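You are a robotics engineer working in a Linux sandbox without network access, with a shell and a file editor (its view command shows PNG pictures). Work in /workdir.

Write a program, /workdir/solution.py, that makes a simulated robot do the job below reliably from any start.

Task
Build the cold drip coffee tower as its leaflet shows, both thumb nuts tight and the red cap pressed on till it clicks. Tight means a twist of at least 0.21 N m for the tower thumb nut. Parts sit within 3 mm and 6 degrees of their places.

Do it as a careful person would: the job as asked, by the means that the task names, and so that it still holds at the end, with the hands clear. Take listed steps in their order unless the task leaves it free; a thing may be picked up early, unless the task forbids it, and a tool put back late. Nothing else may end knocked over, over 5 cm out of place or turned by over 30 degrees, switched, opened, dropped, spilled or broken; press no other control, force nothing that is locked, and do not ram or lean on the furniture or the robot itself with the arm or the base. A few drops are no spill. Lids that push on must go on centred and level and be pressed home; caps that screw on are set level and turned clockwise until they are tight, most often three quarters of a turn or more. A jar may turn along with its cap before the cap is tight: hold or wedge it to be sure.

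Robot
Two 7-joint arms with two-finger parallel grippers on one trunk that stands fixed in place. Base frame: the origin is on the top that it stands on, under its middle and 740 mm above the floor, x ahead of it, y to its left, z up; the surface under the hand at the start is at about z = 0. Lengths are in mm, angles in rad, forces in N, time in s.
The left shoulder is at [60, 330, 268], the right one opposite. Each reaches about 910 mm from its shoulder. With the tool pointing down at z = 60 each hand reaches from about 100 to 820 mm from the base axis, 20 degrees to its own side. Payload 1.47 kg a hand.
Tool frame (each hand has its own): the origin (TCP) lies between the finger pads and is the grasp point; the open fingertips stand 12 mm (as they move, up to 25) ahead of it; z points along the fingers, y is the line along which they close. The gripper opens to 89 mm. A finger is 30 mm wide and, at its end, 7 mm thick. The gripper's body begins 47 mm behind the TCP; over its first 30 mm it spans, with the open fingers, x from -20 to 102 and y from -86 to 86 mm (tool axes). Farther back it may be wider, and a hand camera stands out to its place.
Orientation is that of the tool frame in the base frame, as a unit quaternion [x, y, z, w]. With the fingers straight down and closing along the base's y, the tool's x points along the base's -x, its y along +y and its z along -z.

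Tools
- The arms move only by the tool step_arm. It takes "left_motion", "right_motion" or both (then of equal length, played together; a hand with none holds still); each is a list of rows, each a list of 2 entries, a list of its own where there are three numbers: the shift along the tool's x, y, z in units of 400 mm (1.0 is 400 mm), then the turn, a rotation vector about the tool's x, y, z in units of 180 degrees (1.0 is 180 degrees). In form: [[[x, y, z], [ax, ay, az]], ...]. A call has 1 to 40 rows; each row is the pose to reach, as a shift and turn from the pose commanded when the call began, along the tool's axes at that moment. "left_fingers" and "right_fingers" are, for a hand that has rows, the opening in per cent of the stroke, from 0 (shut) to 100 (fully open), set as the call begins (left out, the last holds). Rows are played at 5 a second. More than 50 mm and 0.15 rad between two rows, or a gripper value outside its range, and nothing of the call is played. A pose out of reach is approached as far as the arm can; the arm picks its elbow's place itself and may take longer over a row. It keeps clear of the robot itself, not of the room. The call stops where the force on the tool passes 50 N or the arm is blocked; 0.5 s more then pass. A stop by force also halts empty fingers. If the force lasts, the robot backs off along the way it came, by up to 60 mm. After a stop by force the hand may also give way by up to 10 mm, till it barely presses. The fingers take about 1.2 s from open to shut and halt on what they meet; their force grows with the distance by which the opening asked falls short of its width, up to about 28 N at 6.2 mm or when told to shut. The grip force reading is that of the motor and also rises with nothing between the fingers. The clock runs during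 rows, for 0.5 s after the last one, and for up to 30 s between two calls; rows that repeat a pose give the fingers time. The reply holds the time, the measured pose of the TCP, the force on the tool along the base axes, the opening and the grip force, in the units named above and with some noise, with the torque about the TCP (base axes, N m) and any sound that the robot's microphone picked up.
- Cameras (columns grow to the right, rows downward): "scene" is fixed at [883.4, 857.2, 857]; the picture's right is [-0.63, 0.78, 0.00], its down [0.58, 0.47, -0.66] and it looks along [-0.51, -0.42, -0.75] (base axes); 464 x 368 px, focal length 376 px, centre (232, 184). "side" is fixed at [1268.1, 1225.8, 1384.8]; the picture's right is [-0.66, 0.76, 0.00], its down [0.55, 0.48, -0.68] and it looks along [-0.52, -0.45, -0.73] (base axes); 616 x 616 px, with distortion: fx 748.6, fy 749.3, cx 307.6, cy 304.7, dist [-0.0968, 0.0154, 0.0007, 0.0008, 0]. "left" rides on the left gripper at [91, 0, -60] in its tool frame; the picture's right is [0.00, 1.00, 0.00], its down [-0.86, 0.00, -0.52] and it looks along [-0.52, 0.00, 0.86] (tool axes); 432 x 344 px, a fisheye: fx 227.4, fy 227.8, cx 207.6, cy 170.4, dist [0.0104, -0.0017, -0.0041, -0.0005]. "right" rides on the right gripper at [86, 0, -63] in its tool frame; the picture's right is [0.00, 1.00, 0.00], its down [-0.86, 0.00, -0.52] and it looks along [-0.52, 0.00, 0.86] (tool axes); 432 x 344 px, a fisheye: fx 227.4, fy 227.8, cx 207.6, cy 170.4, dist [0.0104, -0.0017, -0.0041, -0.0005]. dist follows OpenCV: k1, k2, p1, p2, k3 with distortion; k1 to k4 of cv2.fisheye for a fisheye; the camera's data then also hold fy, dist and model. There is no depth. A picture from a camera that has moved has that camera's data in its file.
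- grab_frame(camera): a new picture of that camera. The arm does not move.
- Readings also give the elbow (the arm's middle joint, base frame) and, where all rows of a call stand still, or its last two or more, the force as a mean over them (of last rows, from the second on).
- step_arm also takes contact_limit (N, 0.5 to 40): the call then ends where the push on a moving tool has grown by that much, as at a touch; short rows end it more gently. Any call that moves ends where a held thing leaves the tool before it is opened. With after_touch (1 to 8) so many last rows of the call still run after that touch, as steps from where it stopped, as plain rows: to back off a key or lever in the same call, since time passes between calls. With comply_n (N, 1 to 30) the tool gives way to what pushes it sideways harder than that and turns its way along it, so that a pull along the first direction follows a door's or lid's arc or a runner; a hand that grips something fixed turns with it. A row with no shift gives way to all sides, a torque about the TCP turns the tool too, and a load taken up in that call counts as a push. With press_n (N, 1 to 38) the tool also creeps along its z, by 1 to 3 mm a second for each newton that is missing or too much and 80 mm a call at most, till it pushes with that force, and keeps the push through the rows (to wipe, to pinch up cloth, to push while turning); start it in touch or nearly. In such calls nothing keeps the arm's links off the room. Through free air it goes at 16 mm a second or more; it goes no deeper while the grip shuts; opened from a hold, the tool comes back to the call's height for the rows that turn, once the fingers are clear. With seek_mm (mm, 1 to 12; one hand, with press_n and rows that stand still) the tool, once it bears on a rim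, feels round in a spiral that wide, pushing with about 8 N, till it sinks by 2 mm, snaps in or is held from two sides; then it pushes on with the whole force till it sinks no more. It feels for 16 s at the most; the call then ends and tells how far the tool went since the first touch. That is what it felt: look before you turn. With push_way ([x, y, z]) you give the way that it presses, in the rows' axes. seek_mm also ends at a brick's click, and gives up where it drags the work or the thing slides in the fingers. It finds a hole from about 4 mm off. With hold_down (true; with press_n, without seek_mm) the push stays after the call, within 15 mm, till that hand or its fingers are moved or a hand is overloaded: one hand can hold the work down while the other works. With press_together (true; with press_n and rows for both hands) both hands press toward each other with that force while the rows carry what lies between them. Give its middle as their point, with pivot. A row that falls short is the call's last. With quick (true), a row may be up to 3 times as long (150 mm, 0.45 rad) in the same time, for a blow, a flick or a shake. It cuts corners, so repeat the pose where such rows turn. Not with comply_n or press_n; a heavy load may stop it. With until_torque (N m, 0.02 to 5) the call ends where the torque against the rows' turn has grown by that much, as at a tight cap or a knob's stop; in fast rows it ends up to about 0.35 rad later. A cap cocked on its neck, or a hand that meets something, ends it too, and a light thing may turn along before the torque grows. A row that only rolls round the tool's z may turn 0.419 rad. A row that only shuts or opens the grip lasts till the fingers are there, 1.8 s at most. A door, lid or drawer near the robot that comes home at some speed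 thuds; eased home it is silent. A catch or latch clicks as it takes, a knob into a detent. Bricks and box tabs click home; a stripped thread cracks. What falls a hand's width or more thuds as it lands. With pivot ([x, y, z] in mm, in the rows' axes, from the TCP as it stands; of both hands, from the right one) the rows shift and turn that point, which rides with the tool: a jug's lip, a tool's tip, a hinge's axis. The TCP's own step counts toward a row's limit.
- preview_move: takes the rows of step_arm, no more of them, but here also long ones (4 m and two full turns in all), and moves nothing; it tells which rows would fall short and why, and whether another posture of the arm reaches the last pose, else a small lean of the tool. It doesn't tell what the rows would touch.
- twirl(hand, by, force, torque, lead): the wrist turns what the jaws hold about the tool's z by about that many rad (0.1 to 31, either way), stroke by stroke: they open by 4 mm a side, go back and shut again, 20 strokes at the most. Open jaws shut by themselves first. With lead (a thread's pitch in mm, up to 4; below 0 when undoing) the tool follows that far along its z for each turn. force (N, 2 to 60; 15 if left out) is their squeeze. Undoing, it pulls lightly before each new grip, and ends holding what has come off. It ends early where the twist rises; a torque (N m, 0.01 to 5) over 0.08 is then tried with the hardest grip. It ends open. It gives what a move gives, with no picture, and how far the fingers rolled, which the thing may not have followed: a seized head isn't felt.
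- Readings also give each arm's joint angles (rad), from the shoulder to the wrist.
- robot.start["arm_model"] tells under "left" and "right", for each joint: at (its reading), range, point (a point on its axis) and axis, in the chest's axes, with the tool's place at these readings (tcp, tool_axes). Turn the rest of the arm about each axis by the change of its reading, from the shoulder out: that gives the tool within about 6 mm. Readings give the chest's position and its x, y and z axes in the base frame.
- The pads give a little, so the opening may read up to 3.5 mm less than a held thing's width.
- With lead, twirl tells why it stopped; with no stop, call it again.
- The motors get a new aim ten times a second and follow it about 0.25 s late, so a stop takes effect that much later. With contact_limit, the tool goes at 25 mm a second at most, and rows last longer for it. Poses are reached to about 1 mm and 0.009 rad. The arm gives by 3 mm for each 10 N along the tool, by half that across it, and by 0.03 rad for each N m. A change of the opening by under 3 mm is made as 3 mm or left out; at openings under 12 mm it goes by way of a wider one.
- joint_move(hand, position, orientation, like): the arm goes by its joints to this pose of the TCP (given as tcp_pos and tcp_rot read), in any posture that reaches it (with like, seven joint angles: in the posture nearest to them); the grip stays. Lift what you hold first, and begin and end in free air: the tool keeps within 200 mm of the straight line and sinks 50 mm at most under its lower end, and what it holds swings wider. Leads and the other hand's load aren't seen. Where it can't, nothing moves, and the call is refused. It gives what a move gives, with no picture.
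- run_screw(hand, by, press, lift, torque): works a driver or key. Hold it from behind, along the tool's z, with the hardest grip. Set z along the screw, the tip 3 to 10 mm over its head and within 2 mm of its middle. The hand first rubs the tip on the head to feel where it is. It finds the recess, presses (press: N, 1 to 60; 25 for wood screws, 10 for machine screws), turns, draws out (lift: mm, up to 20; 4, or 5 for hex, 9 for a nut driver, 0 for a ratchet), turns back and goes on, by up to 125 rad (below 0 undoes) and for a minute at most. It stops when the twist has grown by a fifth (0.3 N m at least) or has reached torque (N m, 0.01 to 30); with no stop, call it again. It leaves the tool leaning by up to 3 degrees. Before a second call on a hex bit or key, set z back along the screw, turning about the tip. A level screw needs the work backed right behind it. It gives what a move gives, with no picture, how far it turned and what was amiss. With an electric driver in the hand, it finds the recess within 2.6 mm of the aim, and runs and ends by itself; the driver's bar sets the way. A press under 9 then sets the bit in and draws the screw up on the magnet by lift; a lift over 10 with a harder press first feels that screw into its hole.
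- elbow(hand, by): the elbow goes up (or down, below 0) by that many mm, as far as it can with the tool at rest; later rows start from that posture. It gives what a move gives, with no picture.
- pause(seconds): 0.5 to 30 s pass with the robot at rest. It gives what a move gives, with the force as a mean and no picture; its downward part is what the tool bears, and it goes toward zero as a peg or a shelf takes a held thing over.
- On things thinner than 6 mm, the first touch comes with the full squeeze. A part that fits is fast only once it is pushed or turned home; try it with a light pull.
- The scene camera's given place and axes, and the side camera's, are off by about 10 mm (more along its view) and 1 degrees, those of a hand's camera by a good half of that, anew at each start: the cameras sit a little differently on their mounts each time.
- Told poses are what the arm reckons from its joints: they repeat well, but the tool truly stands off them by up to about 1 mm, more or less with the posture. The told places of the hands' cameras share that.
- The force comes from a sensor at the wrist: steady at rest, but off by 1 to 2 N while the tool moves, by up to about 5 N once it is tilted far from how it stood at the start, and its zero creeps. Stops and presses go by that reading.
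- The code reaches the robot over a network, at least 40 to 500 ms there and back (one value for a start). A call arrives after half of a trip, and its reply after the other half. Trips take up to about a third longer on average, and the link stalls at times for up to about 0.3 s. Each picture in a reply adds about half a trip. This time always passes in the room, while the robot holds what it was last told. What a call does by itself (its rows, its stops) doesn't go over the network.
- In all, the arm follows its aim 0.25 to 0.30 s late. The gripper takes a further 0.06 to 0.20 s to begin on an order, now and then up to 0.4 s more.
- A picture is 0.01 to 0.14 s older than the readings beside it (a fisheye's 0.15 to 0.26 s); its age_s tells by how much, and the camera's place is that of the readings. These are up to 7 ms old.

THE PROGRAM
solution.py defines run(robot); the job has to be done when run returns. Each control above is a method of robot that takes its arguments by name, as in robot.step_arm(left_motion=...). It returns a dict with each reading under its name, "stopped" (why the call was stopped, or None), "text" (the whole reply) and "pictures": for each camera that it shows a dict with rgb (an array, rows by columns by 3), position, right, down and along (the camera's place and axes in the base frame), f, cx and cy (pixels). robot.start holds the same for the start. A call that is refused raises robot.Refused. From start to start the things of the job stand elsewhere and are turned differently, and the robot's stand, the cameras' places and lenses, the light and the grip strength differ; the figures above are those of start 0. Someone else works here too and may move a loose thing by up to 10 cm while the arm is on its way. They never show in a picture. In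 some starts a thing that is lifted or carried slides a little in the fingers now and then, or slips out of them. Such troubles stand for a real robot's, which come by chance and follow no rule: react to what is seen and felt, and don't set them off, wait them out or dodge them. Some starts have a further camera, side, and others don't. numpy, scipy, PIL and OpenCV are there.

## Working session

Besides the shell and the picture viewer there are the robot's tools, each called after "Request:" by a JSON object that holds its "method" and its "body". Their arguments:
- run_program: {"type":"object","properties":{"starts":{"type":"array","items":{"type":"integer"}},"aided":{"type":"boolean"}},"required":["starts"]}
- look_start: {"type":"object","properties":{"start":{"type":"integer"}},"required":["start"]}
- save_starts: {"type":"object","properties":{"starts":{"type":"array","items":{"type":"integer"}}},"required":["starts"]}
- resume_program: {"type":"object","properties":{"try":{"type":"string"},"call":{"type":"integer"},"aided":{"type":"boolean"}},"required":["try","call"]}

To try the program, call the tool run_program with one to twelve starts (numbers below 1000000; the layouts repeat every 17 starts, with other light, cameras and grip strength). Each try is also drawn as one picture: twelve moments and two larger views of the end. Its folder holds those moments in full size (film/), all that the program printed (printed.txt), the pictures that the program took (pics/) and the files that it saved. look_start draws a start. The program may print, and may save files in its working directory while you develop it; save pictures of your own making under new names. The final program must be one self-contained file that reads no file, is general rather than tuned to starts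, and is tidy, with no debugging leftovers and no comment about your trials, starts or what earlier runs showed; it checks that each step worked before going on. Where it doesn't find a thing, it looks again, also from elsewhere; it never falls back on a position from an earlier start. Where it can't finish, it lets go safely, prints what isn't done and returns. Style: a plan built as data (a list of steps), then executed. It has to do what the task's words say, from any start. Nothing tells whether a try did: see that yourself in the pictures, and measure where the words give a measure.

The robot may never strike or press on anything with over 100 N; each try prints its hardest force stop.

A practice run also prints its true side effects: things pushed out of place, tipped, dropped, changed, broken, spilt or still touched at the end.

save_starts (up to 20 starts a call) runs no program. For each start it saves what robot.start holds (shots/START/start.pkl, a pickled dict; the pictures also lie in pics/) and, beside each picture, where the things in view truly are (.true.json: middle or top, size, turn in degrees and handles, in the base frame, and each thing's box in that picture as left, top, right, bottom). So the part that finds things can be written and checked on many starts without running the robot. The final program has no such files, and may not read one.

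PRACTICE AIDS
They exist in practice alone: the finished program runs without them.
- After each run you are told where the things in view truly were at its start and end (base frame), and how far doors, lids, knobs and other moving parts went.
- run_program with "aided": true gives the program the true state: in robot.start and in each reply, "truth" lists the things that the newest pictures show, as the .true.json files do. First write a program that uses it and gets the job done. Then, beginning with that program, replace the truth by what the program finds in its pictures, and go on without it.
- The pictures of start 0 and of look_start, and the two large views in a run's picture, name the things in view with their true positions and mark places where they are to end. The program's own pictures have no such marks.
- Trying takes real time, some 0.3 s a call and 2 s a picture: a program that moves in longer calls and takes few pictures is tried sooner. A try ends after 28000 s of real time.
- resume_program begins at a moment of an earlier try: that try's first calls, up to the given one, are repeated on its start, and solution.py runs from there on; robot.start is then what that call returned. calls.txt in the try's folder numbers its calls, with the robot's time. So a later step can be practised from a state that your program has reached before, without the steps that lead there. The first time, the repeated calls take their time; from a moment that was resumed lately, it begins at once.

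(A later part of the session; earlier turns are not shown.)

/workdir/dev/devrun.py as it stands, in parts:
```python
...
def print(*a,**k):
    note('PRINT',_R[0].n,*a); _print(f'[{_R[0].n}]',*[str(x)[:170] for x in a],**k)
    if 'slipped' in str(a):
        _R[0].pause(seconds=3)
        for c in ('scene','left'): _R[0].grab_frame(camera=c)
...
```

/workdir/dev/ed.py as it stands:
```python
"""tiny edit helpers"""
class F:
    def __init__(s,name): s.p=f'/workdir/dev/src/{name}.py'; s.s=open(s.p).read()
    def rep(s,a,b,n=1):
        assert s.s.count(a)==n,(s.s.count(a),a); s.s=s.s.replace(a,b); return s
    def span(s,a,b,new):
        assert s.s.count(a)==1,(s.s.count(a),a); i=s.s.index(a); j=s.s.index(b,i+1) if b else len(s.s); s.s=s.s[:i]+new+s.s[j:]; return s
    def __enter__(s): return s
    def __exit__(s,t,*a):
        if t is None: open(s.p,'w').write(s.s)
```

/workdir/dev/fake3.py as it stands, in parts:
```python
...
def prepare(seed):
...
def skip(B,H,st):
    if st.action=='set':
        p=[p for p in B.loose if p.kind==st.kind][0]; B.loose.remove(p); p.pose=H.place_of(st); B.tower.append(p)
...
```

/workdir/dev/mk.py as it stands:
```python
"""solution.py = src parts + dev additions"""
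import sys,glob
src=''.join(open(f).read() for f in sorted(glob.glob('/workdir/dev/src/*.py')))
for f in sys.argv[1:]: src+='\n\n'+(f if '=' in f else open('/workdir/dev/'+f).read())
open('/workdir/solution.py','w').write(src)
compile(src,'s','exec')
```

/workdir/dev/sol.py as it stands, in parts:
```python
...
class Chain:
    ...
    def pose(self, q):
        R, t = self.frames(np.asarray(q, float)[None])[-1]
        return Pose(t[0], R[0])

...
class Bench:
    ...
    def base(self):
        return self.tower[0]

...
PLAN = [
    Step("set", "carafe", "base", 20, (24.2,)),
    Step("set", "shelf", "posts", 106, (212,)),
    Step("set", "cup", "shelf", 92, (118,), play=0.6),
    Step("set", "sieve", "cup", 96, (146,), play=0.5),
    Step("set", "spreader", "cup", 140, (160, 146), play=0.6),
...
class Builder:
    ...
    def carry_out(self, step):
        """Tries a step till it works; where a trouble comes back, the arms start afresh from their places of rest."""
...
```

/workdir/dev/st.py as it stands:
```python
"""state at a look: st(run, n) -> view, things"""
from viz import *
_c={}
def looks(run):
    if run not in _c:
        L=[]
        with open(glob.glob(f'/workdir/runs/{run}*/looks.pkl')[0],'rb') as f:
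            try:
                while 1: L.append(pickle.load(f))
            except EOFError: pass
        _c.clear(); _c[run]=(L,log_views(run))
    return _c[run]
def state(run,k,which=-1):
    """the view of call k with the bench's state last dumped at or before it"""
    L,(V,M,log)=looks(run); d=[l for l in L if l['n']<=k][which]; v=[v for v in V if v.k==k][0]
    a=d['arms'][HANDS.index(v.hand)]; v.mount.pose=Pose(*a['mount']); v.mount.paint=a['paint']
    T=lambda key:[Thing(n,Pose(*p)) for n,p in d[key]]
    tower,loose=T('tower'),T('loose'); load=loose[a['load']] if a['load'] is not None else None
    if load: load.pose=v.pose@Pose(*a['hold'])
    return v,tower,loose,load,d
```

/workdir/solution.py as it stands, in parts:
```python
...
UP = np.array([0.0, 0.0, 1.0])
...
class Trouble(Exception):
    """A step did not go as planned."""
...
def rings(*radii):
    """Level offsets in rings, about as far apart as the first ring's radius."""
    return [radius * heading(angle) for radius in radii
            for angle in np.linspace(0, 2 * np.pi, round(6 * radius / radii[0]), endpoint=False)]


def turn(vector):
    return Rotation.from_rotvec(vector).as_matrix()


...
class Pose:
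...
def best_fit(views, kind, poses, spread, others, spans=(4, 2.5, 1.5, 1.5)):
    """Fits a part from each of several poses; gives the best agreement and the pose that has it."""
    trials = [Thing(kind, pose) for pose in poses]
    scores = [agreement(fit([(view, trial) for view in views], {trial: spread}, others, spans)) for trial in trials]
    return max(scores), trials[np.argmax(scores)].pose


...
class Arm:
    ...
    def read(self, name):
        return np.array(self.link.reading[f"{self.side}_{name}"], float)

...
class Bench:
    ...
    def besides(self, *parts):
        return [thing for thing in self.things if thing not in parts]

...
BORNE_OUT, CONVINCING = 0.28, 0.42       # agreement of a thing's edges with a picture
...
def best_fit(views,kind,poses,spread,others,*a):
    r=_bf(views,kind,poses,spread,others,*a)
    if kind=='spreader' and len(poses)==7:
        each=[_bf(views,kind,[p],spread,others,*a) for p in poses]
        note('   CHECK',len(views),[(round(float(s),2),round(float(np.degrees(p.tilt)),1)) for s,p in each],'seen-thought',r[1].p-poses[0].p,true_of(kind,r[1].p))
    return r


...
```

```bash
cd /workdir/dev; cat > /tmp/e1.py <<'EOF'
from ed import F
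with F('80_plan') as f:
    f.rep('''        askew = [part.pose @ Pose(by + 4 * UP, turn(np.cross(by, UP) / 30)) for by in rings(5)]
        spread = np.array([2, 2, 1.5, 0.03, 0.03, 0])
        score, seen = best_fit(views, part.kind, [part.pose] + askew, spread, bench.besides(part))
        if score > BORNE_OUT and seen.tilt > 0.09:
''','''        if not views:
            raise Trouble(f"no hand can look at the {part.kind}")
        askew = [part.pose @ Pose(by + 4 * UP, turn(np.cross(by, UP) / 30)) for by in rings(5)]
        seated, _ = best_fit(views, part.kind, [part.pose], np.array([2, 2, 1.5, 0.03, 0.03, 0]), bench.besides(part))
        score, seen = best_fit(views, part.kind, askew, np.array([3, 3, 3, 0.15, 0.15, 0]), bench.besides(part))
        if score > max(seated + 0.1, BORNE_OUT) and seen.tilt > 0.09:
''')
EOF
PYTHONPATH=. python /tmp/e1.py; cd ..; python dev/mk.py; awk 'length>130' solution.py | wc -l; md5sum solution.py; cat dev/fake3.py | head -80; cat dev/par.sh; nproc
```

```text
0
4377a6b3294d2de6959a5fdfebd99322  solution.py
"""random layouts drawn from the pooled ones, through the real retry loop"""
from fake import *
import io,contextlib
POOL={}
for i in range(17):
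    (cx,cy,w,h,a),leaf,T=world(i); tb=upright(cx,cy,0,a)
    for t in T: POOL.setdefault(t.kind,[]).append(tb.inv()(t.pose.p))
def layout(seed,B):
    R=np.random.default_rng(seed); (cx,cy,w,h,a),leaf,T=world(seed%17); tb=upright(cx,cy,0,a)
    B.top=block(cx,cy,0,0,half=(w,h),yaw=a); B.room=[block(*tb([0,h+1000-WALL_TRIM,0])[:2],0,2000,half=(3000,1000),yaw=a)]; B.furniture=[leaf]; B.tower=[]; B.loose=[]
    for t in T:
        for _ in range(2000):
            if seed<1000: t.pose=upright(*(t.pose.p[:2]+R.normal(size=2)),0,t.pose.yaw+R.normal()*.01); break
            P=POOL[t.kind]; t.pose=upright(*tb(P[R.integers(len(P))]+R.normal(size=3)*(20 if t.kind=='base' else 35))[:2],0,R.uniform(-3.2,3.2)); bl=thing_balls(t); P=np.column_stack([t.pose(bl[:,:3]),bl[:,3]])
            reach=min(arm.reach(t.pose.p) for arm in B.arms)
            if gaps([P],[x for u in B.things for x in thing_blocks(u)])[0]>28 and (B.floor_space(P[:,:3]*FLAT)-P[:,3]).min()>(28 if t.kind!='base' else 45) and reach<(640 if t.kind!='base' else 520) and (t.kind!='base' or reach>200 and np.hypot(*t.pose.p[:2])>190): break
        (B.tower if t.kind=='base' else B.loose).append(t)
def prepare(seed):
    F=Fake(seed%17); b=Builder(F); B=b.bench; notes=[]
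    for arm in B.arms[::-1]:
        arm.look=lambda:None; assert len(b.scout.look_round(arm,SURVEY_SPOTS[arm.side],420,4))==4; arm.rest=arm.q
    layout(seed,B)
    for arm in B.arms[::-1]: B.park(arm)
    B.missing=[]
    H=b.hands; sol.fit=lambda *a,**k:[]; b.scout.measure=lambda *a:None; H.confirm=lambda *a:None; b.scout.follow_tower=lambda v:1; H.sight_load=lambda *a:1; b.scout.forget=lambda p:None
    b.inspect=lambda arm,part,lows=0:(1,part.pose if part.kind!='nut' or not F.tight else upright(*part.pose.p[:2],196))
    H.lower=lambda arm,goal,level:(arm.move(goal),0)[1]
    take=H.take; carry=H.carry
    def tk(part,e): F.width=e.grasp.width; g=e.grasp.tool; notes.append(f"{'f'*int(e.above[5]<0)}{e.arm.side[0].upper()}{'' if abs(g.R[2,0])<.01 else f'{g.R[2,0]:+.1f}'}"); return take(part,e)
    def cr(arm,*a):
        n=F.jm; carry(arm,*a)
        if F.jm>n: notes[-1]+=f's{F.jm-n}'
        if arm.q[5]<0: notes[-1]+='f'
    H.take=tk; H.carry=cr
    return F,b,B,H,notes
_path=Space.path; KEEP=0
def path(s,a,b,**k):
    t=time.time(); w=_path(s,a,b,**k)
    if KEEP and (w is None or len(w)>2):
        with open(f'/tmp/paths_{os.getpid()}.pkl','ab') as f: pickle.dump((s,a,b,w,time.time()-t),f)
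    return w
import os
Space.path=path
def skip(B,H,st):
    if st.action=='set':
        p=[p for p in B.loose if p.kind==st.kind][0]; B.loose.remove(p); p.pose=H.place_of(st); B.tower.append(p)
def simulate(seed,until=None):
    F,b,B,H,notes=prepare(seed); out=[]; t0=time.time(); bad=0
    for k,st in enumerate(PLAN):
        if k==until: return F,b,B,H
        notes.clear(); F.width=30*(st.action=='tighten'); F.strokes=0; F.tight=False; s=io.StringIO()
        try:
            with contextlib.redirect_stdout(s): b.carry_out(st)
            if s.getvalue(): out.append(f"{k}:{st.kind}({'/'.join(l.split(': ')[1][:28] for l in s.getvalue().splitlines())})")
        except Trouble as e:
            bad+=1; P=[p.pose.p[:2].round() for p in B.loose if p.kind==st.kind]
            out.append(f"[[{k}:{st} {P}: {'/'.join(dict.fromkeys(l.split(': ')[1][:36] for l in s.getvalue().splitlines()))}]]")
            for arm in B.arms: arm.load=None; F.q[arm.side]=arm.rest; B.link.call('pause',seconds=0); arm.aim=arm.tool
            skip(B,H,st)
    print('FAIL' if bad else 'ok',seed,B.base.pose.p[:2].round(),*out,f'| {F.t:.0f}s odd {getattr(F,"odd",0)} cpu {time.time()-t0:.0f}',flush=True)
if __name__=='__main__':
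    for a in sys.argv[1:]: simulate(int(a))
#!/bin/bash
# par.sh script args... : splits the args over two processes
export OMP_NUM_THREADS=1 OPENBLAS_NUM_THREADS=1 OPENCV_FOR_THREADS_NUM=1
s=$1; shift; a=("$@"); [ ${#a[@]} = 0 ] && a=($(seq 0 16)); h=$(( (${#a[@]}+1)/2 ))
python $s ${a[@]:0:h} > /tmp/o1.txt 2>&1 &
[ ${#a[@]} -gt 1 ] && python $s ${a[@]:h} > /tmp/o2.txt 2>&1 || : ; wait; cat /tmp/o1.txt; [ ${#a[@]} -gt 1 ] && cat /tmp/o2.txt
2
```

```bash
cd /workdir/dev; cat S.py | head -20; cat > fake4.py <<'EOF'
from fake3 import *
for a in sys.argv[1:]:
    F,b,B,H,notes=prepare(int(a)); t0=time.time()
    for st in PLAN[:7]: skip(B,H,st)
    got=[]
    lo=b.scout.look_over
    def look(s,h):
        v=lo(s,h); got.append((h,len(v))); return v
    b.scout.look_over=look
    sol.best_fit=lambda v,k,p,*r:(0.5,p[0]) if len(p)==1 else (0.4,p[0])
    t=F.t
    try: b.carry_out(PLAN[7]); r='ok'
    except Trouble as e: r=f'FAIL {e}'
    print(a,B.base.pose.p[:2].round(),r,got,f'{F.t-t:.0f}s cpu {time.time()-t0:.0f}',flush=True)
EOF
time ./par.sh fake4.py $(seq 0 16) $(seq 1000 1016)
```

```text
"""loads the source parts as one module"""
import glob,sys,types,os
src=''.join(open(f).read() for f in sorted(glob.glob('/workdir/dev/src/*.py')))
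if open('/workdir/dev/sol.py').read()!=src:
    tmp=f'/workdir/dev/sol.{os.getpid()}'; open(tmp,'w').write(src); os.replace(tmp,'/workdir/dev/sol.py')
sys.path.insert(0,'/workdir/dev')
from sol import *
import sol, pickle
np.set_printoptions(precision=2, suppress=True, linewidth=200)
def start(i): return pickle.load(open(f'/workdir/shots/{i}/start.pkl','rb'))
def chains(s): 
    ch=Pose(np.array(s['chest position']),np.eye(3))
    return {h:Chain(s['arm_model'][h],ch) for h in HANDS}
0 [332. 394.] ok [(270, 3)] 10s cpu 0
1 [350. 311.] ok [(270, 3)] 10s cpu 0
2 [303. 313.] ok [(270, 3)] 10s cpu 0
3 [274. 323.] ok [(270, 3)] 10s cpu 0
4 [262. 292.] ok [(270, 3)] 10s cpu 0
5 [312. 114.] ok [(270, 3)] 10s cpu 0
6 [268. 396.] ok [(270, 3)] 10s cpu 0
7 [531. 228.] ok [(270, 3)] 10s cpu 0
8 [283. 298.] ok [(270, 3)] 10s cpu 0
9 [273. 402.] ok [(270, 3)] 10s cpu 0
10 [194.   1.] ok [(270, 3)] 12s cpu 0
11 [281. 325.] ok [(270, 3)] 10s cpu 0
12 [240. 286.] ok [(270, 3)] 10s cpu 0
13 [408. 294.] ok [(270, 3)] 10s cpu 0
14 [287. 295.] ok [(270, 3)] 10s cpu 0
15 [290. 282.] ok [(270, 3)] 10s cpu 0
16 [243. 302.] ok [(270, 3)] 10s cpu 0
1000 [281. 282.] ok [(270, 3)] 10s cpu 0
1001 [313. 280.] ok [(270, 3)] 10s cpu 0
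1002 [269. 273.] ok [(270, 3)] 10s cpu 0
1003 [437. 317.] ok [(270, 3)] 10s cpu 0
1004 [331. 384.] ok [(270, 3)] 10s cpu 0
1005 [431. 528.] ok [(270, 3)] 8s cpu 0
1006 [303. 216.] ok [(270, 3)] 10s cpu 0
1007 [333. 373.] ok [(270, 3)] 10s cpu 0
1008 [216. 129.] ok [(270, 3)] 12s cpu 0
1009 [322. 409.] ok [(270, 3)] 10s cpu 0
1010 [298. 105.] ok [(270, 3)] 10s cpu 0
1011 [295. 292.] ok [(270, 3)] 10s cpu 0
1012 [304. 383.] ok [(270, 3)] 10s cpu 0
1013 [217.  -6.] ok [(270, 3)] 12s cpu 0
1014 [331. 218.] ok [(270, 3)] 10s cpu 0
1015 [328. 253.] ok [(270, 3)] 10s cpu 0
1016 [270. 269.] ok [(270, 3)] 10s cpu 0
real	0m6.194s
user	0m7.645s
sys	0m0.279s
```

```bash
cd /workdir; python dev/mk.py; cp solution.py dev/old/final_068.py; cp -r dev/src dev/old/src_068; md5sum solution.py; python -c "import ast;ast.parse(open('solution.py').read())"; python -m pyflakes solution.py 2>&1 | head
```

```text
4377a6b3294d2de6959a5fdfebd99322  solution.py
python3.13: No module named pyflakes
```

Request:
{"method": "run_program", "body": {"starts": [363,364,365,366,367,368,369,370,371,372,373,374]}}

```text
start 363: the program ran to its end; ended at 1074 s after 601 calls; force stops 0; side effects: none; picture: runs/068_start363/film.png
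truly, at the start (base frame, mm): drip tower base middle [267.0, 394.0, 106.0], turned -9.0 degrees; amber carafe middle [379.0, 143.0, 33.0], turned 176.0 degrees; tower shelf middle [88.0, 187.0, 6.0], turned 147.0 degrees; white filter cup middle [521.0, 60.0, 27.0], turned 17.0 degrees; stemmed sieve middle [417.0, 272.0, 32.0], turned 159.0 degrees; black drip spreader middle [279.0, 180.0, 8.0], turned -4.0 degrees; brass post sleeve middle [341.0, 258.0, 33.0], turned 20.0 degrees; brass post sleeve middle [454.0, 568.0, 33.0], turned -66.0 degrees; tower shelf middle [311.0, 564.0, 6.0], turned -154.0 degrees; clear water jar middle [287.0, 707.0, 34.0], turned -104.0 degrees; drip valve middle [396.0, 752.0, 44.0], turned -170.0 degrees; wooden jar lid middle [473.0, 698.0, 8.0], turned -81.0 degrees; tower thumb nut middle [387.0, 69.0, 8.0], turned 102.0 degrees; tower thumb nut middle [439.0, 393.0, 8.0], turned -140.0 degrees; red valve cap middle [522.0, 420.0, 8.0], turned -32.0 degrees
truly, at the end (base frame, mm): drip tower base middle [267.0, 394.0, 106.0], turned -9.0 degrees; amber carafe middle [267.0, 395.0, 53.0], turned -133.0 degrees; tower shelf middle [267.0, 394.0, 190.0], turned -9.0 degrees; white filter cup middle [268.0, 395.0, 119.0], turned 81.0 degrees; stemmed sieve middle [267.0, 394.0, 128.0], turned -156.0 degrees; black drip spreader middle [268.0, 395.0, 147.0], turned 62.0 degrees; brass post sleeve middle [337.0, 383.0, 151.0], turned 41.0 degrees; brass post sleeve middle [198.0, 405.0, 151.0], turned 90.0 degrees; tower shelf middle [267.0, 394.0, 112.0], turned -10.0 degrees; clear water jar middle [268.0, 395.0, 212.0], turned -113.0 degrees; drip valve middle [268.0, 394.0, 226.0], turned -180.0 degrees; wooden jar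 lid middle [268.0, 394.0, 248.0], turned -89.0 degrees; tower thumb nut middle [198.0, 405.0, 203.0], turned 175.0 degrees; tower thumb nut middle [336.0, 384.0, 203.0], turned -122.0 degrees; red valve cap middle [268.0, 394.0, 270.0], turned -10.0 degrees
The tower is built.

start 364: the program ran to its end; ended at 1170 s after 555 calls; force stops 0; side effects: none; picture: runs/068_start364/film.png
truly, at the start (base frame, mm): drip tower base middle [532.0, 228.0, 106.0], turned 123.0 degrees; amber carafe middle [174.0, 261.0, 33.0], turned -62.0 degrees; tower shelf middle [-17.0, 169.0, 6.0], turned 36.0 degrees; white filter cup middle [272.0, -91.0, 27.0], turned 53.0 degrees; stemmed sieve middle [299.0, 17.0, 32.0], turned 105.0 degrees; black drip spreader middle [133.0, 158.0, 8.0], turned -49.0 degrees; brass post sleeve middle [199.0, 27.0, 33.0], turned 10.0 degrees; brass post sleeve middle [635.0, 315.0, 33.0], turned -99.0 degrees; tower shelf middle [557.0, 484.0, 6.0], turned -137.0 degrees; clear water jar middle [357.0, 350.0, 34.0], turned 0.0 degrees; drip valve middle [444.0, 382.0, 44.0], turned -104.0 degrees; wooden jar lid middle [461.0, 108.0, 8.0], turned -41.0 degrees; tower thumb nut middle [311.0, 127.0, 8.0], turned 46.0 degrees; tower thumb nut middle [221.0, 82.0, 8.0], turned -8.0 degrees; red valve cap middle [693.0, 390.0, 8.0], turned -23.0 degrees; cold drip tower leaflet middle [326.0, 602.0, 133.0], turned 53.0 degrees
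truly, at the end (base frame, mm): drip tower base middle [531.0, 227.0, 106.0], turned 123.0 degrees; amber carafe middle [531.0, 228.0, 53.0], turned -119.0 degrees; tower shelf middle [532.0, 227.0, 190.0], turned 123.0 degrees; white filter cup middle [532.0, 227.0, 119.0], turned 116.0 degrees; stemmed sieve middle [532.0, 227.0, 128.0], turned 153.0 degrees; black drip spreader middle [533.0, 227.0, 147.0], turned -45.0 degrees; brass post sleeve middle [493.0, 286.0, 151.0], turned 71.0 degrees; brass post sleeve middle [570.0, 169.0, 151.0], turned -113.0 degrees; tower shelf middle [532.0, 227.0, 112.0], turned -57.0 degrees; clear water jar middle [532.0, 227.0, 212.0], turned -11.0 degrees; drip valve middle [532.0, 227.0, 226.0], turned -145.0 degrees; wooden jar lid middle [532.0, 228.0, 248.0], turned -12.0 degrees; tower thumb nut middle [570.0, 169.0, 203.0], turned 58.0 degrees; tower thumb nut middle [493.0, 286.0, 203.0], turned 35.0 degrees; red valve cap middle [532.0, 227.0, 270.0], turned -35.0 degrees; cold drip tower leaflet middle [326.0, 602.0, 133.0], turned 53.0 degrees
The tower is built.

start 365: the program ran to its end; ended at 1056 s after 561 calls; force stops 0; side effects: none; picture: runs/068_start365/film.png
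truly, at the start (base frame, mm): drip tower base middle [285.0, 299.0, 106.0], turned 43.0 degrees; amber carafe middle [149.0, 140.0, 33.0], turned -170.0 degrees; tower shelf middle [398.0, -65.0, 6.0], turned 18.0 degrees; white filter cup middle [397.0, 106.0, 27.0], turned -143.0 degrees; stemmed sieve middle [468.0, 313.0, 32.0], turned 139.0 degrees; black drip spreader middle [545.0, 120.0, 8.0], turned -37.0 degrees; brass post sleeve middle [262.0, 93.0, 33.0], turned 178.0 degrees; brass post sleeve middle [467.0, 461.0, 33.0], turned 32.0 degrees; tower shelf middle [339.0, 512.0, 6.0], turned -33.0 degrees; clear water jar middle [527.0, 599.0, 34.0], turned 63.0 degrees; drip valve middle [405.0, 786.0, 44.0], turned 29.0 degrees; wooden jar lid middle [541.0, 447.0, 8.0], turned -125.0 degrees; tower thumb nut middle [213.0, 479.0, 8.0], turned -22.0 degrees; tower thumb nut middle [332.0, 714.0, 8.0], turned -101.0 degrees; red valve cap middle [466.0, 397.0, 8.0], turned 78.0 degrees
truly, at the end (base frame, mm): drip tower base middle [285.0, 299.0, 106.0], turned 43.0 degrees; amber carafe middle [284.0, 299.0, 53.0], turned -142.0 degrees; tower shelf middle [286.0, 300.0, 190.0], turned 43.0 degrees; white filter cup middle [286.0, 298.0, 119.0], turned -160.0 degrees; stemmed sieve middle [285.0, 299.0, 128.0], turned 91.0 degrees; black drip spreader middle [286.0, 298.0, 147.0], turned -54.0 degrees; brass post sleeve middle [234.0, 252.0, 151.0], turned -175.0 degrees; brass post sleeve middle [337.0, 347.0, 151.0], turned 15.0 degrees; tower shelf middle [285.0, 299.0, 112.0], turned -137.0 degrees; clear water jar middle [285.0, 299.0, 212.0], turned -14.0 degrees; drip valve middle [286.0, 299.0, 226.0], turned 117.0 degrees; wooden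 jar lid middle [285.0, 299.0, 248.0], turned 173.0 degrees; tower thumb nut middle [234.0, 252.0, 203.0], turned -28.0 degrees; tower thumb nut middle [336.0, 347.0, 203.0], turned -156.0 degrees; red valve cap middle [286.0, 299.0, 270.0], turned 2.0 degrees; cold drip tower leaflet middle [43.0, 670.0, 133.0], turned 96.0 degrees
The tower is built.

start 366: the program ran to its end; ended at 1386 s after 688 calls; force stops 0; side effects: none; picture: runs/068_start366/film.png
truly, at the start (base frame, mm): drip tower base middle [274.0, 401.0, 106.0], turned -171.0 degrees; amber carafe middle [510.0, 291.0, 33.0], turned -43.0 degrees; tower shelf middle [222.0, 43.0, 6.0], turned -77.0 degrees; white filter cup middle [505.0, -33.0, 27.0], turned 33.0 degrees; stemmed sieve middle [337.0, 133.0, 32.0], turned 110.0 degrees; black drip spreader middle [392.0, -32.0, 8.0], turned -70.0 degrees; brass post sleeve middle [191.0, 211.0, 33.0], turned -148.0 degrees; brass post sleeve middle [520.0, 522.0, 33.0], turned 127.0 degrees; tower shelf middle [244.0, 705.0, 6.0], turned -134.0 degrees; clear water jar middle [405.0, 701.0, 34.0], turned -61.0 degrees; drip valve middle [468.0, 549.0, 44.0], turned 1.0 degrees; wooden jar lid middle [496.0, 429.0, 8.0], turned 145.0 degrees; tower thumb nut middle [297.0, 263.0, 8.0], turned 85.0 degrees; tower thumb nut middle [316.0, 543.0, 8.0], turned 152.0 degrees; red valve cap middle [488.0, 687.0, 8.0], turned -100.0 degrees; cold drip tower leaflet middle [13.0, 637.0, 133.0], turned 82.0 degrees
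truly, at the end (base frame, mm): drip tower base middle [274.0, 401.0, 106.0], turned -171.0 degrees; amber carafe middle [274.0, 402.0, 53.0], turned 69.0 degrees; tower shelf middle [274.0, 401.0, 190.0], turned -171.0 degrees; white filter cup middle [274.0, 401.0, 119.0], turned 116.0 degrees; stemmed sieve middle [274.0, 402.0, 128.0], turned 6.0 degrees; black drip spreader middle [275.0, 401.0, 147.0], turned 14.0 degrees; brass post sleeve middle [205.0, 390.0, 151.0], turned -88.0 degrees; brass post sleeve middle [343.0, 413.0, 151.0], turned 121.0 degrees; tower shelf middle [274.0, 402.0, 112.0], turned 9.0 degrees; clear water jar middle [274.0, 401.0, 212.0], turned -55.0 degrees; drip valve middle [274.0, 400.0, 226.0], turned 57.0 degrees; wooden jar lid middle [274.0, 400.0, 248.0], turned -146.0 degrees; tower thumb nut middle [205.0, 390.0, 203.0], turned 103.0 degrees; tower thumb nut middle [343.0, 412.0, 203.0], turned 126.0 degrees; red valve cap middle [274.0, 400.0, 270.0], turned -106.0 degrees
set the carafe: the carafe has slid in the fingers
set the sieve: the sieve slipped out of the fingers
set the jar: the jar is not where it was
The tower is built.

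start 367: the program ran to its end; ended at 1284 s after 664 calls; force stops 0; side effects: none; picture: runs/068_start367/film.png
truly, at the start (base frame, mm): drip tower base middle [195.0, 2.0, 106.0], turned 174.0 degrees; amber carafe middle [319.0, -176.0, 33.0], turned -22.0 degrees; tower shelf middle [-49.0, -188.0, 6.0], turned 44.0 degrees; white filter cup middle [357.0, -84.0, 27.0], turned 5.0 degrees; stemmed sieve middle [241.0, -383.0, 32.0], turned 81.0 degrees; black drip spreader middle [394.0, -309.0, 8.0], turned 79.0 degrees; brass post sleeve middle [371.0, 96.0, 33.0], turned -48.0 degrees; brass post sleeve middle [322.0, 339.0, 33.0], turned 74.0 degrees; tower shelf middle [168.0, 255.0, 6.0], turned 90.0 degrees; clear water jar middle [296.0, 180.0, 34.0], turned -146.0 degrees; drip valve middle [348.0, -2.0, 44.0], turned -144.0 degrees; wooden jar lid middle [213.0, 438.0, 8.0], turned -172.0 degrees; tower thumb nut middle [179.0, -101.0, 8.0], turned 164.0 degrees; tower thumb nut middle [422.0, 210.0, 8.0], turned 112.0 degrees; red valve cap middle [356.0, 423.0, 8.0], turned 171.0 degrees
truly, at the end (base frame, mm): drip tower base middle [195.0, 2.0, 106.0], turned 174.0 degrees; amber carafe middle [195.0, 2.0, 53.0], turned 32.0 degrees; tower shelf middle [196.0, 2.0, 190.0], turned 173.0 degrees; white filter cup middle [196.0, 3.0, 119.0], turned 28.0 degrees; stemmed sieve middle [196.0, 2.0, 128.0], turned 179.0 degrees; black drip spreader middle [196.0, 3.0, 147.0], turned 148.0 degrees; brass post sleeve middle [265.0, -6.0, 151.0], turned -58.0 degrees; brass post sleeve middle [126.0, 10.0, 151.0], turned 1.0 degrees; tower shelf middle [196.0, 2.0, 112.0], turned 173.0 degrees; clear water jar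 middle [196.0, 2.0, 212.0], turned -137.0 degrees; drip valve middle [196.0, 2.0, 226.0], turned -120.0 degrees; wooden jar lid middle [196.0, 3.0, 248.0], turned 61.0 degrees; tower thumb nut middle [265.0, -5.0, 203.0], turned -150.0 degrees; tower thumb nut middle [126.0, 10.0, 203.0], turned 129.0 degrees; red valve cap middle [196.0, 2.0, 270.0], turned 91.0 degrees
set the lid: the lid is not where it was
set the lid: the lid slipped out of the fingers
While looking round: there is no free path for the left arm
The tower is built.

start 368: the program ran to its end; ended at 1189 s after 667 calls; force stops 0; side effects: none; picture: runs/068_start368/film.png
truly, at the start (base frame, mm): drip tower base middle [281.0, 324.0, 106.0], turned -133.0 degrees; amber carafe middle [388.0, 48.0, 33.0], turned 10.0 degrees; tower shelf middle [140.0, 140.0, 6.0], turned -121.0 degrees; white filter cup middle [234.0, 45.0, 27.0], turned -166.0 degrees; stemmed sieve middle [319.0, -58.0, 32.0], turned -29.0 degrees; black drip spreader middle [170.0, -127.0, 8.0], turned 60.0 degrees; brass post sleeve middle [418.0, 221.0, 33.0], turned 47.0 degrees; brass post sleeve middle [598.0, 167.0, 33.0], turned -44.0 degrees; tower shelf middle [556.0, 310.0, 6.0], turned -131.0 degrees; clear water jar middle [693.0, 409.0, 34.0], turned 86.0 degrees; drip valve middle [717.0, 327.0, 44.0], turned -105.0 degrees; wooden jar lid middle [579.0, 490.0, 8.0], turned 107.0 degrees; tower thumb nut middle [402.0, 275.0, 8.0], turned -114.0 degrees; tower thumb nut middle [517.0, 69.0, 8.0], turned 77.0 degrees; red valve cap middle [686.0, 279.0, 8.0], turned -99.0 degrees; cold drip tower leaflet middle [449.0, 656.0, 133.0], turned 42.0 degrees
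truly, at the end (base frame, mm): drip tower base middle [281.0, 325.0, 106.0], turned -133.0 degrees; amber carafe middle [281.0, 325.0, 53.0], turned 77.0 degrees; tower shelf middle [281.0, 325.0, 112.0], turned -132.0 degrees; white filter cup middle [281.0, 325.0, 119.0], turned -89.0 degrees; stemmed sieve middle [281.0, 326.0, 128.0], turned 63.0 degrees; black drip spreader middle [281.0, 325.0, 147.0], turned 152.0 degrees; brass post sleeve middle [233.0, 273.0, 151.0], turned 70.0 degrees; brass post sleeve middle [328.0, 376.0, 151.0], turned -4.0 degrees; tower shelf middle [281.0, 325.0, 190.0], turned -133.0 degrees; clear water jar middle [281.0, 325.0, 212.0], turned 105.0 degrees; drip valve middle [282.0, 325.0, 226.0], turned -88.0 degrees; wooden jar lid middle [281.0, 325.0, 248.0], turned 109.0 degrees; tower thumb nut middle [233.0, 274.0, 203.0], turned -103.0 degrees; tower thumb nut middle [329.0, 376.0, 203.0], turned 110.0 degrees; red valve cap middle [282.0, 325.0, 270.0], turned -81.0 degrees; cold drip tower leaflet middle [449.0, 656.0, 133.0], turned 42.0 degrees
set the shelf: the shelf is not where it was
set the nut on the other post: the nut slipped out of the fingers
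The tower is built.

start 369: the program ran to its end; ended at 1109 s after 591 calls; force stops 0; side effects: none; picture: runs/068_start369/film.png
truly, at the start (base frame, mm): drip tower base middle [240.0, 285.0, 106.0], turned 84.0 degrees; amber carafe middle [230.0, -101.0, 33.0], turned 85.0 degrees; tower shelf middle [68.0, 153.0, 6.0], turned 88.0 degrees; white filter cup middle [172.0, -8.0, 27.0], turned -19.0 degrees; stemmed sieve middle [398.0, 4.0, 32.0], turned 164.0 degrees; black drip spreader middle [271.0, -187.0, 8.0], turned 96.0 degrees; brass post sleeve middle [214.0, 58.0, 33.0], turned 67.0 degrees; brass post sleeve middle [90.0, 462.0, 33.0], turned -138.0 degrees; tower shelf middle [181.0, 625.0, 6.0], turned -110.0 degrees; clear water jar middle [363.0, 282.0, 34.0], turned -82.0 degrees; drip valve middle [440.0, 389.0, 44.0], turned 152.0 degrees; wooden jar lid middle [215.0, 460.0, 8.0], turned -94.0 degrees; tower thumb nut middle [210.0, 118.0, 8.0], turned 165.0 degrees; tower thumb nut middle [397.0, 596.0, 8.0], turned 118.0 degrees; red valve cap middle [391.0, 454.0, 8.0], turned -97.0 degrees
truly, at the end (base frame, mm): drip tower base middle [240.0, 285.0, 106.0], turned 84.0 degrees; amber carafe middle [240.0, 285.0, 53.0], turned 169.0 degrees; tower shelf middle [240.0, 285.0, 112.0], turned -96.0 degrees; white filter cup middle [241.0, 285.0, 119.0], turned -9.0 degrees; stemmed sieve middle [242.0, 285.0, 128.0], turned -142.0 degrees; black drip spreader middle [241.0, 285.0, 147.0], turned 151.0 degrees; brass post sleeve middle [234.0, 216.0, 151.0], turned 76.0 degrees; brass post sleeve middle [247.0, 355.0, 151.0], turned 158.0 degrees; tower shelf middle [240.0, 285.0, 190.0], turned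 -96.0 degrees; clear water jar middle [241.0, 285.0, 212.0], turned -87.0 degrees; drip valve middle [241.0, 285.0, 226.0], turned 132.0 degrees; wooden jar lid middle [240.0, 285.0, 248.0], turned -130.0 degrees; tower thumb nut middle [233.0, 216.0, 203.0], turned 140.0 degrees; tower thumb nut middle [247.0, 355.0, 203.0], turned 47.0 degrees; red valve cap middle [241.0, 285.0, 270.0], turned -133.0 degrees
The tower is built.

start 370: the program ran to its end; ended at 974 s after 526 calls; force stops 0; side effects: none; picture: runs/068_start370/film.png
truly, at the start (base frame, mm): drip tower base middle [406.0, 297.0, 106.0], turned -90.0 degrees; amber carafe middle [394.0, -118.0, 33.0], turned 157.0 degrees; tower shelf middle [195.0, 49.0, 6.0], turned -116.0 degrees; white filter cup middle [477.0, 130.0, 27.0], turned 8.0 degrees; stemmed sieve middle [340.0, -36.0, 32.0], turned 46.0 degrees; black drip spreader middle [466.0, -5.0, 8.0], turned -61.0 degrees; brass post sleeve middle [288.0, 254.0, 33.0], turned 56.0 degrees; brass post sleeve middle [404.0, 558.0, 33.0], turned 24.0 degrees; tower shelf middle [286.0, 672.0, 6.0], turned -112.0 degrees; clear water jar middle [222.0, 339.0, 34.0], turned -114.0 degrees; drip valve middle [506.0, 464.0, 44.0], turned -89.0 degrees; wooden jar lid middle [290.0, 495.0, 8.0], turned -56.0 degrees; tower thumb nut middle [506.0, 283.0, 8.0], turned -123.0 degrees; tower thumb nut middle [466.0, 613.0, 8.0], turned 132.0 degrees; red valve cap middle [441.0, 691.0, 8.0], turned -74.0 degrees; cold drip tower leaflet middle [43.0, 659.0, 133.0], turned 91.0 degrees
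truly, at the end (base frame, mm): drip tower base middle [406.0, 297.0, 106.0], turned -90.0 degrees; amber carafe middle [407.0, 298.0, 53.0], turned -158.0 degrees; tower shelf middle [406.0, 297.0, 112.0], turned -91.0 degrees; white filter cup middle [406.0, 298.0, 119.0], turned 68.0 degrees; stemmed sieve middle [406.0, 298.0, 128.0], turned 121.0 degrees; black drip spreader middle [406.0, 297.0, 147.0], turned -31.0 degrees; brass post sleeve middle [405.0, 227.0, 151.0], turned 75.0 degrees; brass post sleeve middle [406.0, 367.0, 151.0], turned -7.0 degrees; tower shelf middle [406.0, 297.0, 190.0], turned -90.0 degrees; clear water jar middle [406.0, 298.0, 212.0], turned -114.0 degrees; drip valve middle [406.0, 297.0, 226.0], turned -148.0 degrees; wooden jar lid middle [407.0, 297.0, 248.0], turned -103.0 degrees; tower thumb nut middle [405.0, 227.0, 203.0], turned -66.0 degrees; tower thumb nut middle [406.0, 367.0, 203.0], turned 94.0 degrees; red valve cap middle [406.0, 297.0, 270.0], turned -121.0 degrees; cold drip tower leaflet middle [43.0, 659.0, 133.0], turned 91.0 degrees
The tower is built.

start 371: the program ran to its end; ended at 1138 s after 592 calls; force stops 0; side effects: none; picture: runs/068_start371/film.png
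truly, at the start (base frame, mm): drip tower base middle [286.0, 296.0, 106.0], turned 17.0 degrees; amber carafe middle [479.0, 339.0, 33.0], turned -106.0 degrees; tower shelf middle [257.0, 147.0, 6.0], turned -6.0 degrees; white filter cup middle [410.0, 98.0, 27.0], turned 175.0 degrees; stemmed sieve middle [321.0, -17.0, 32.0], turned -93.0 degrees; black drip spreader middle [350.0, -139.0, 8.0], turned 124.0 degrees; brass post sleeve middle [472.0, 595.0, 33.0], turned 78.0 degrees; brass post sleeve middle [358.0, 711.0, 33.0], turned -62.0 degrees; tower shelf middle [211.0, 601.0, 6.0], turned 88.0 degrees; clear water jar middle [514.0, 213.0, 34.0], turned -66.0 degrees; drip valve middle [281.0, 464.0, 44.0], turned 55.0 degrees; wooden jar lid middle [393.0, 631.0, 8.0], turned 138.0 degrees; tower thumb nut middle [205.0, 9.0, 8.0], turned 17.0 degrees; tower thumb nut middle [521.0, 518.0, 8.0], turned -125.0 degrees; red valve cap middle [440.0, 442.0, 8.0], turned -27.0 degrees
truly, at the end (base frame, mm): drip tower base middle [286.0, 296.0, 106.0], turned 17.0 degrees; amber carafe middle [287.0, 295.0, 53.0], turned -103.0 degrees; tower shelf middle [287.0, 295.0, 112.0], turned 17.0 degrees; white filter cup middle [287.0, 295.0, 119.0], turned 178.0 degrees; stemmed sieve middle [287.0, 295.0, 128.0], turned -76.0 degrees; black drip spreader middle [288.0, 295.0, 147.0], turned 156.0 degrees; brass post sleeve middle [220.0, 275.0, 151.0], turned 129.0 degrees; brass post sleeve middle [354.0, 316.0, 151.0], turned -134.0 degrees; tower shelf middle [287.0, 296.0, 190.0], turned 17.0 degrees; clear water jar middle [287.0, 296.0, 212.0], turned -109.0 degrees; drip valve middle [288.0, 296.0, 226.0], turned -23.0 degrees; wooden jar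 lid middle [288.0, 296.0, 248.0], turned 32.0 degrees; tower thumb nut middle [219.0, 275.0, 203.0], turned 71.0 degrees; tower thumb nut middle [353.0, 316.0, 203.0], turned -159.0 degrees; red valve cap middle [288.0, 296.0, 270.0], turned -71.0 degrees; cold drip tower leaflet middle [31.0, 684.0, 133.0], turned 89.0 degrees
set the valve: the valve has slid in the fingers
The tower is built.

start 372: the program ran to its end; ended at 1280 s after 578 calls; force stops 0; side effects: none; picture: runs/068_start372/film.png
truly, at the start (base frame, mm): drip tower base middle [291.0, 283.0, 106.0], turned -12.0 degrees; amber carafe middle [539.0, 377.0, 33.0], turned 75.0 degrees; tower shelf middle [147.0, 19.0, 6.0], turned 96.0 degrees; white filter cup middle [493.0, 6.0, 27.0], turned 150.0 degrees; stemmed sieve middle [466.0, 292.0, 32.0], turned 15.0 degrees; black drip spreader middle [371.0, 147.0, 8.0], turned -18.0 degrees; brass post sleeve middle [366.0, 499.0, 33.0], turned -132.0 degrees; brass post sleeve middle [480.0, 456.0, 33.0], turned 110.0 degrees; tower shelf middle [227.0, 493.0, 6.0], turned -100.0 degrees; clear water jar middle [464.0, 522.0, 34.0], turned 172.0 degrees; drip valve middle [399.0, 708.0, 44.0], turned 127.0 degrees; wooden jar lid middle [493.0, 649.0, 8.0], turned 44.0 degrees; tower thumb nut middle [330.0, 54.0, 8.0], turned 23.0 degrees; tower thumb nut middle [334.0, 589.0, 8.0], turned 139.0 degrees; red valve cap middle [317.0, 393.0, 8.0], turned 115.0 degrees
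truly, at the end (base frame, mm): drip tower base middle [291.0, 283.0, 106.0], turned -12.0 degrees; amber carafe middle [292.0, 284.0, 53.0], turned 18.0 degrees; tower shelf middle [291.0, 284.0, 190.0], turned 167.0 degrees; white filter cup middle [291.0, 283.0, 119.0], turned 153.0 degrees; stemmed sieve middle [292.0, 283.0, 128.0], turned -13.0 degrees; black drip spreader middle [292.0, 283.0, 147.0], turned -16.0 degrees; brass post sleeve middle [360.0, 268.0, 151.0], turned -176.0 degrees; brass post sleeve middle [223.0, 299.0, 151.0], turned -140.0 degrees; tower shelf middle [292.0, 284.0, 112.0], turned 167.0 degrees; clear water jar middle [291.0, 283.0, 212.0], turned 85.0 degrees; drip valve middle [292.0, 284.0, 226.0], turned 39.0 degrees; wooden jar lid middle [292.0, 283.0, 248.0], turned -28.0 degrees; tower thumb nut middle [360.0, 268.0, 203.0], turned 52.0 degrees; tower thumb nut middle [223.0, 299.0, 203.0], turned 27.0 degrees; red valve cap middle [292.0, 284.0, 270.0], turned 71.0 degrees
The tower is built.

start 373: the program ran to its end; ended at 1203 s after 670 calls; force stops 0; side effects: none; picture: runs/068_start373/film.png
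truly, at the start (base frame, mm): drip tower base middle [244.0, 301.0, 106.0], turned -80.0 degrees; amber carafe middle [494.0, 345.0, 33.0], turned -90.0 degrees; tower shelf middle [218.0, 19.0, 6.0], turned -110.0 degrees; white filter cup middle [425.0, 207.0, 27.0], turned 38.0 degrees; stemmed sieve middle [455.0, 100.0, 32.0], turned -122.0 degrees; black drip spreader middle [346.0, 99.0, 8.0], turned 26.0 degrees; brass post sleeve middle [540.0, 68.0, 33.0], turned 136.0 degrees; brass post sleeve middle [505.0, 545.0, 33.0], turned 56.0 degrees; tower shelf middle [346.0, 713.0, 6.0], turned 130.0 degrees; clear water jar middle [413.0, 545.0, 34.0], turned 94.0 degrees; drip valve middle [322.0, 515.0, 44.0], turned 117.0 degrees; wooden jar lid middle [415.0, 309.0, 8.0], turned -168.0 degrees; tower thumb nut middle [513.0, 265.0, 8.0], turned 77.0 degrees; tower thumb nut middle [387.0, 427.0, 8.0], turned -83.0 degrees; red valve cap middle [522.0, 433.0, 8.0], turned 19.0 degrees; cold drip tower leaflet middle [27.0, 636.0, 133.0], turned 88.0 degrees
truly, at the end (base frame, mm): drip tower base middle [244.0, 302.0, 106.0], turned -81.0 degrees; amber carafe middle [244.0, 303.0, 53.0], turned -51.0 degrees; tower shelf middle [244.0, 302.0, 112.0], turned -81.0 degrees; white filter cup middle [245.0, 302.0, 119.0], turned 47.0 degrees; stemmed sieve middle [244.0, 302.0, 128.0], turned -98.0 degrees; black drip spreader middle [245.0, 302.0, 147.0], turned 9.0 degrees; brass post sleeve middle [233.0, 371.0, 151.0], turned 29.0 degrees; brass post sleeve middle [255.0, 233.0, 151.0], turned 76.0 degrees; tower shelf middle [244.0, 302.0, 190.0], turned 99.0 degrees; clear water jar middle [244.0, 302.0, 212.0], turned 42.0 degrees; drip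 valve middle [244.0, 302.0, 226.0], turned 36.0 degrees; wooden jar lid middle [245.0, 302.0, 248.0], turned -81.0 degrees; tower thumb nut middle [233.0, 371.0, 203.0], turned -14.0 degrees; tower thumb nut middle [256.0, 233.0, 203.0], turned -108.0 degrees; red valve cap middle [244.0, 302.0, 270.0], turned 103.0 degrees
set the sleeve on one post: the sleeve slipped out of the fingers
set the sleeve on one post: no arm can stand the sleeve up
The tower is built.

start 374: the program ran to its end; ended at 1221 s after 684 calls; force stops 0; side effects: none; picture: runs/068_start374/film.png
truly, at the start (base frame, mm): drip tower base middle [332.0, 394.0, 106.0], turned 113.0 degrees; amber carafe middle [526.0, 121.0, 33.0], turned -77.0 degrees; tower shelf middle [122.0, 128.0, 6.0], turned -68.0 degrees; white filter cup middle [356.0, 179.0, 27.0], turned -52.0 degrees; stemmed sieve middle [410.0, 70.0, 32.0], turned 134.0 degrees; black drip spreader middle [474.0, -14.0, 8.0], turned 166.0 degrees; brass post sleeve middle [485.0, 339.0, 33.0], turned -158.0 degrees; brass post sleeve middle [469.0, 421.0, 33.0], turned 81.0 degrees; tower shelf middle [307.0, 728.0, 6.0], turned -123.0 degrees; clear water jar middle [475.0, 244.0, 34.0], turned 179.0 degrees; drip valve middle [487.0, 467.0, 44.0], turned 81.0 degrees; wooden jar lid middle [425.0, 577.0, 8.0], turned -65.0 degrees; tower thumb nut middle [207.0, 318.0, 8.0], turned 106.0 degrees; tower thumb nut middle [554.0, 407.0, 8.0], turned 29.0 degrees; red valve cap middle [453.0, 715.0, 8.0], turned 127.0 degrees
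truly, at the end (base frame, mm): drip tower base middle [332.0, 394.0, 106.0], turned 112.0 degrees; amber carafe middle [331.0, 394.0, 53.0], turned -38.0 degrees; tower shelf middle [332.0, 393.0, 190.0], turned -68.0 degrees; white filter cup middle [333.0, 394.0, 119.0], turned -15.0 degrees; stemmed sieve middle [332.0, 393.0, 128.0], turned -146.0 degrees; black drip spreader middle [333.0, 393.0, 147.0], turned -141.0 degrees; brass post sleeve middle [305.0, 458.0, 151.0], turned -123.0 degrees; brass post sleeve middle [359.0, 329.0, 151.0], turned 73.0 degrees; tower shelf middle [332.0, 394.0, 112.0], turned -68.0 degrees; clear water jar middle [332.0, 394.0, 212.0], turned -114.0 degrees; drip valve middle [333.0, 394.0, 226.0], turned 118.0 degrees; wooden jar lid middle [332.0, 394.0, 248.0], turned -53.0 degrees; tower thumb nut middle [359.0, 329.0, 203.0], turned 92.0 degrees; tower thumb nut middle [305.0, 458.0, 203.0], turned 47.0 degrees; red valve cap middle [333.0, 394.0, 270.0], turned 106.0 degrees
set the sieve: the sieve slipped out of the fingers
set the sieve: the sieve slipped out of the fingers
set the jar: the jar is not where it was
The tower is built.
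```

```bash
cd /workdir; md5sum solution.py dev/old/final_068.py; ls runs | tail -14; ls runs/068_start363 | head; cat dev/ends.py; cat dev/twist2.py
```

```text
4377a6b3294d2de6959a5fdfebd99322  solution.py
4377a6b3294d2de6959a5fdfebd99322  dev/old/final_068.py
065_start357
067_start356
068_start363
068_start364
068_start365
068_start366
068_start367
068_start368
068_start369
068_start370
068_start371
068_start372
068_start373
068_start374
calls.txt
film
film.png
pics
printed.txt
solution.py
"""true offsets from the base's axis, at the first look of the press step and at the end"""
from st import *
for run in sys.argv[1:]:
    L,(V,M,log)=looks(run); n0=[l['n'] for l in L if l.get('step','').startswith('press')]
    for tag,upto in (('pre',n0[0] if n0 else 0),('end',len(log))):
        T={}
        for n,kw,r in log[:upto+1]:
            if n=='grab_frame':
                for t in r.get('truth',[]): T[t['name'].split()[-1]+('2' if 'shelf' in t['name'] and t['centre'][2]>150 else '')]=t
        if 'base' not in T: continue
        b=np.array(T['base']['centre'][:2]); print(run,tag,*[f"{k}{(np.array(T[k]['centre'][:2])-b).astype(int).tolist()}".replace(' ','') for k in ('carafe','shelf','cup','sieve','spreader','shelf2','jar','valve','lid','cap') if k in T])
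import pickle,sys,glob,numpy as np
for d in sorted(glob.glob(sys.argv[1])):
    log=[]
    with open(d+'/log.pkl','rb') as f:
        while True:
            try: n,k,r=pickle.load(f)
            except EOFError: break
            r={a:b for a,b in r.items() if a not in('pictures','truth')}; log.append((n,k,r))
    print(d)
    for i,(n,k,r) in enumerate(log):
        if n=='step_arm' and 'until_torque' in k:
            side='left' if 'left_motion' in k else 'right'
            j=i+1
            while j<len(log) and log[j][0]=='step_arm' and side+'_motion' in log[j][1] and len(log[j][1][side+'_motion'])==1 and side+'_fingers' not in log[j][1]: j+=1
            v=[log[m][2][side+'_moment'][2] for m in range(i-2,j+3) if side+'_moment' in log[m][2]]
            if max(v)-v[1]>0.2: print('  ',i,side,'open,shut:',v[:2],'turning:',v[2:j-i+2],'after:',v[j-i+2:], 'stop:',r['stopped'])
    for i,(n,k,r) in enumerate(log):
        for a,b in r.items():
            if ('sound' in a or 'heard' in a) and b: print('   sound',i,a,b)
print(list(log[-30][2].keys()))
```

```bash
cd /workdir; for d in runs/068_*; do echo "== $d $(md5sum < $d/solution.py | cut -c1-8)"; cut -c1-200 $d/printed.txt; done; tail -5 runs/068_start374/calls.txt | cut -c1-300; grep -n "until_torque" runs/068_start374/calls.txt | head -3 | cut -c1-300; ls runs/068_start374/film
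```

```text
== runs/068_start363 4377a6b3
The tower is built.
== runs/068_start364 4377a6b3
The tower is built.
== runs/068_start365 4377a6b3
The tower is built.
== runs/068_start366 4377a6b3
set the carafe: the carafe has slid in the fingers
set the sieve: the sieve slipped out of the fingers
set the jar: the jar is not where it was
The tower is built.
== runs/068_start367 4377a6b3
set the lid: the lid is not where it was
set the lid: the lid slipped out of the fingers
While looking round: there is no free path for the left arm
The tower is built.
== runs/068_start368 4377a6b3
set the shelf: the shelf is not where it was
set the nut on the other post: the nut slipped out of the fingers
The tower is built.
== runs/068_start369 4377a6b3
The tower is built.
== runs/068_start370 4377a6b3
The tower is built.
== runs/068_start371 4377a6b3
set the valve: the valve has slid in the fingers
The tower is built.
== runs/068_start372 4377a6b3
The tower is built.
== runs/068_start373 4377a6b3
set the sleeve on one post: the sleeve slipped out of the fingers
set the sleeve on one post: no arm can stand the sleeve up
The tower is built.
== runs/068_start374 4377a6b3
set the sieve: the sieve slipped out of the fingers
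set the sieve: the sieve slipped out of the fingers
set the jar: the jar is not where it was
The tower is built.
680 1215.6 s step_arm
681 1217.2 s step_arm
682 1218.6 s joint_move
683 1219.9 s joint_move
684 1221.4 s joint_move
00_0s.png
01_36s.png
02_96s.png
03_135s.png
04_194s.png
05_302s.png
06_417s.png
07_644s.png
08_759s.png
09_890s.png
10_1096s.png
11_1221s.png
```

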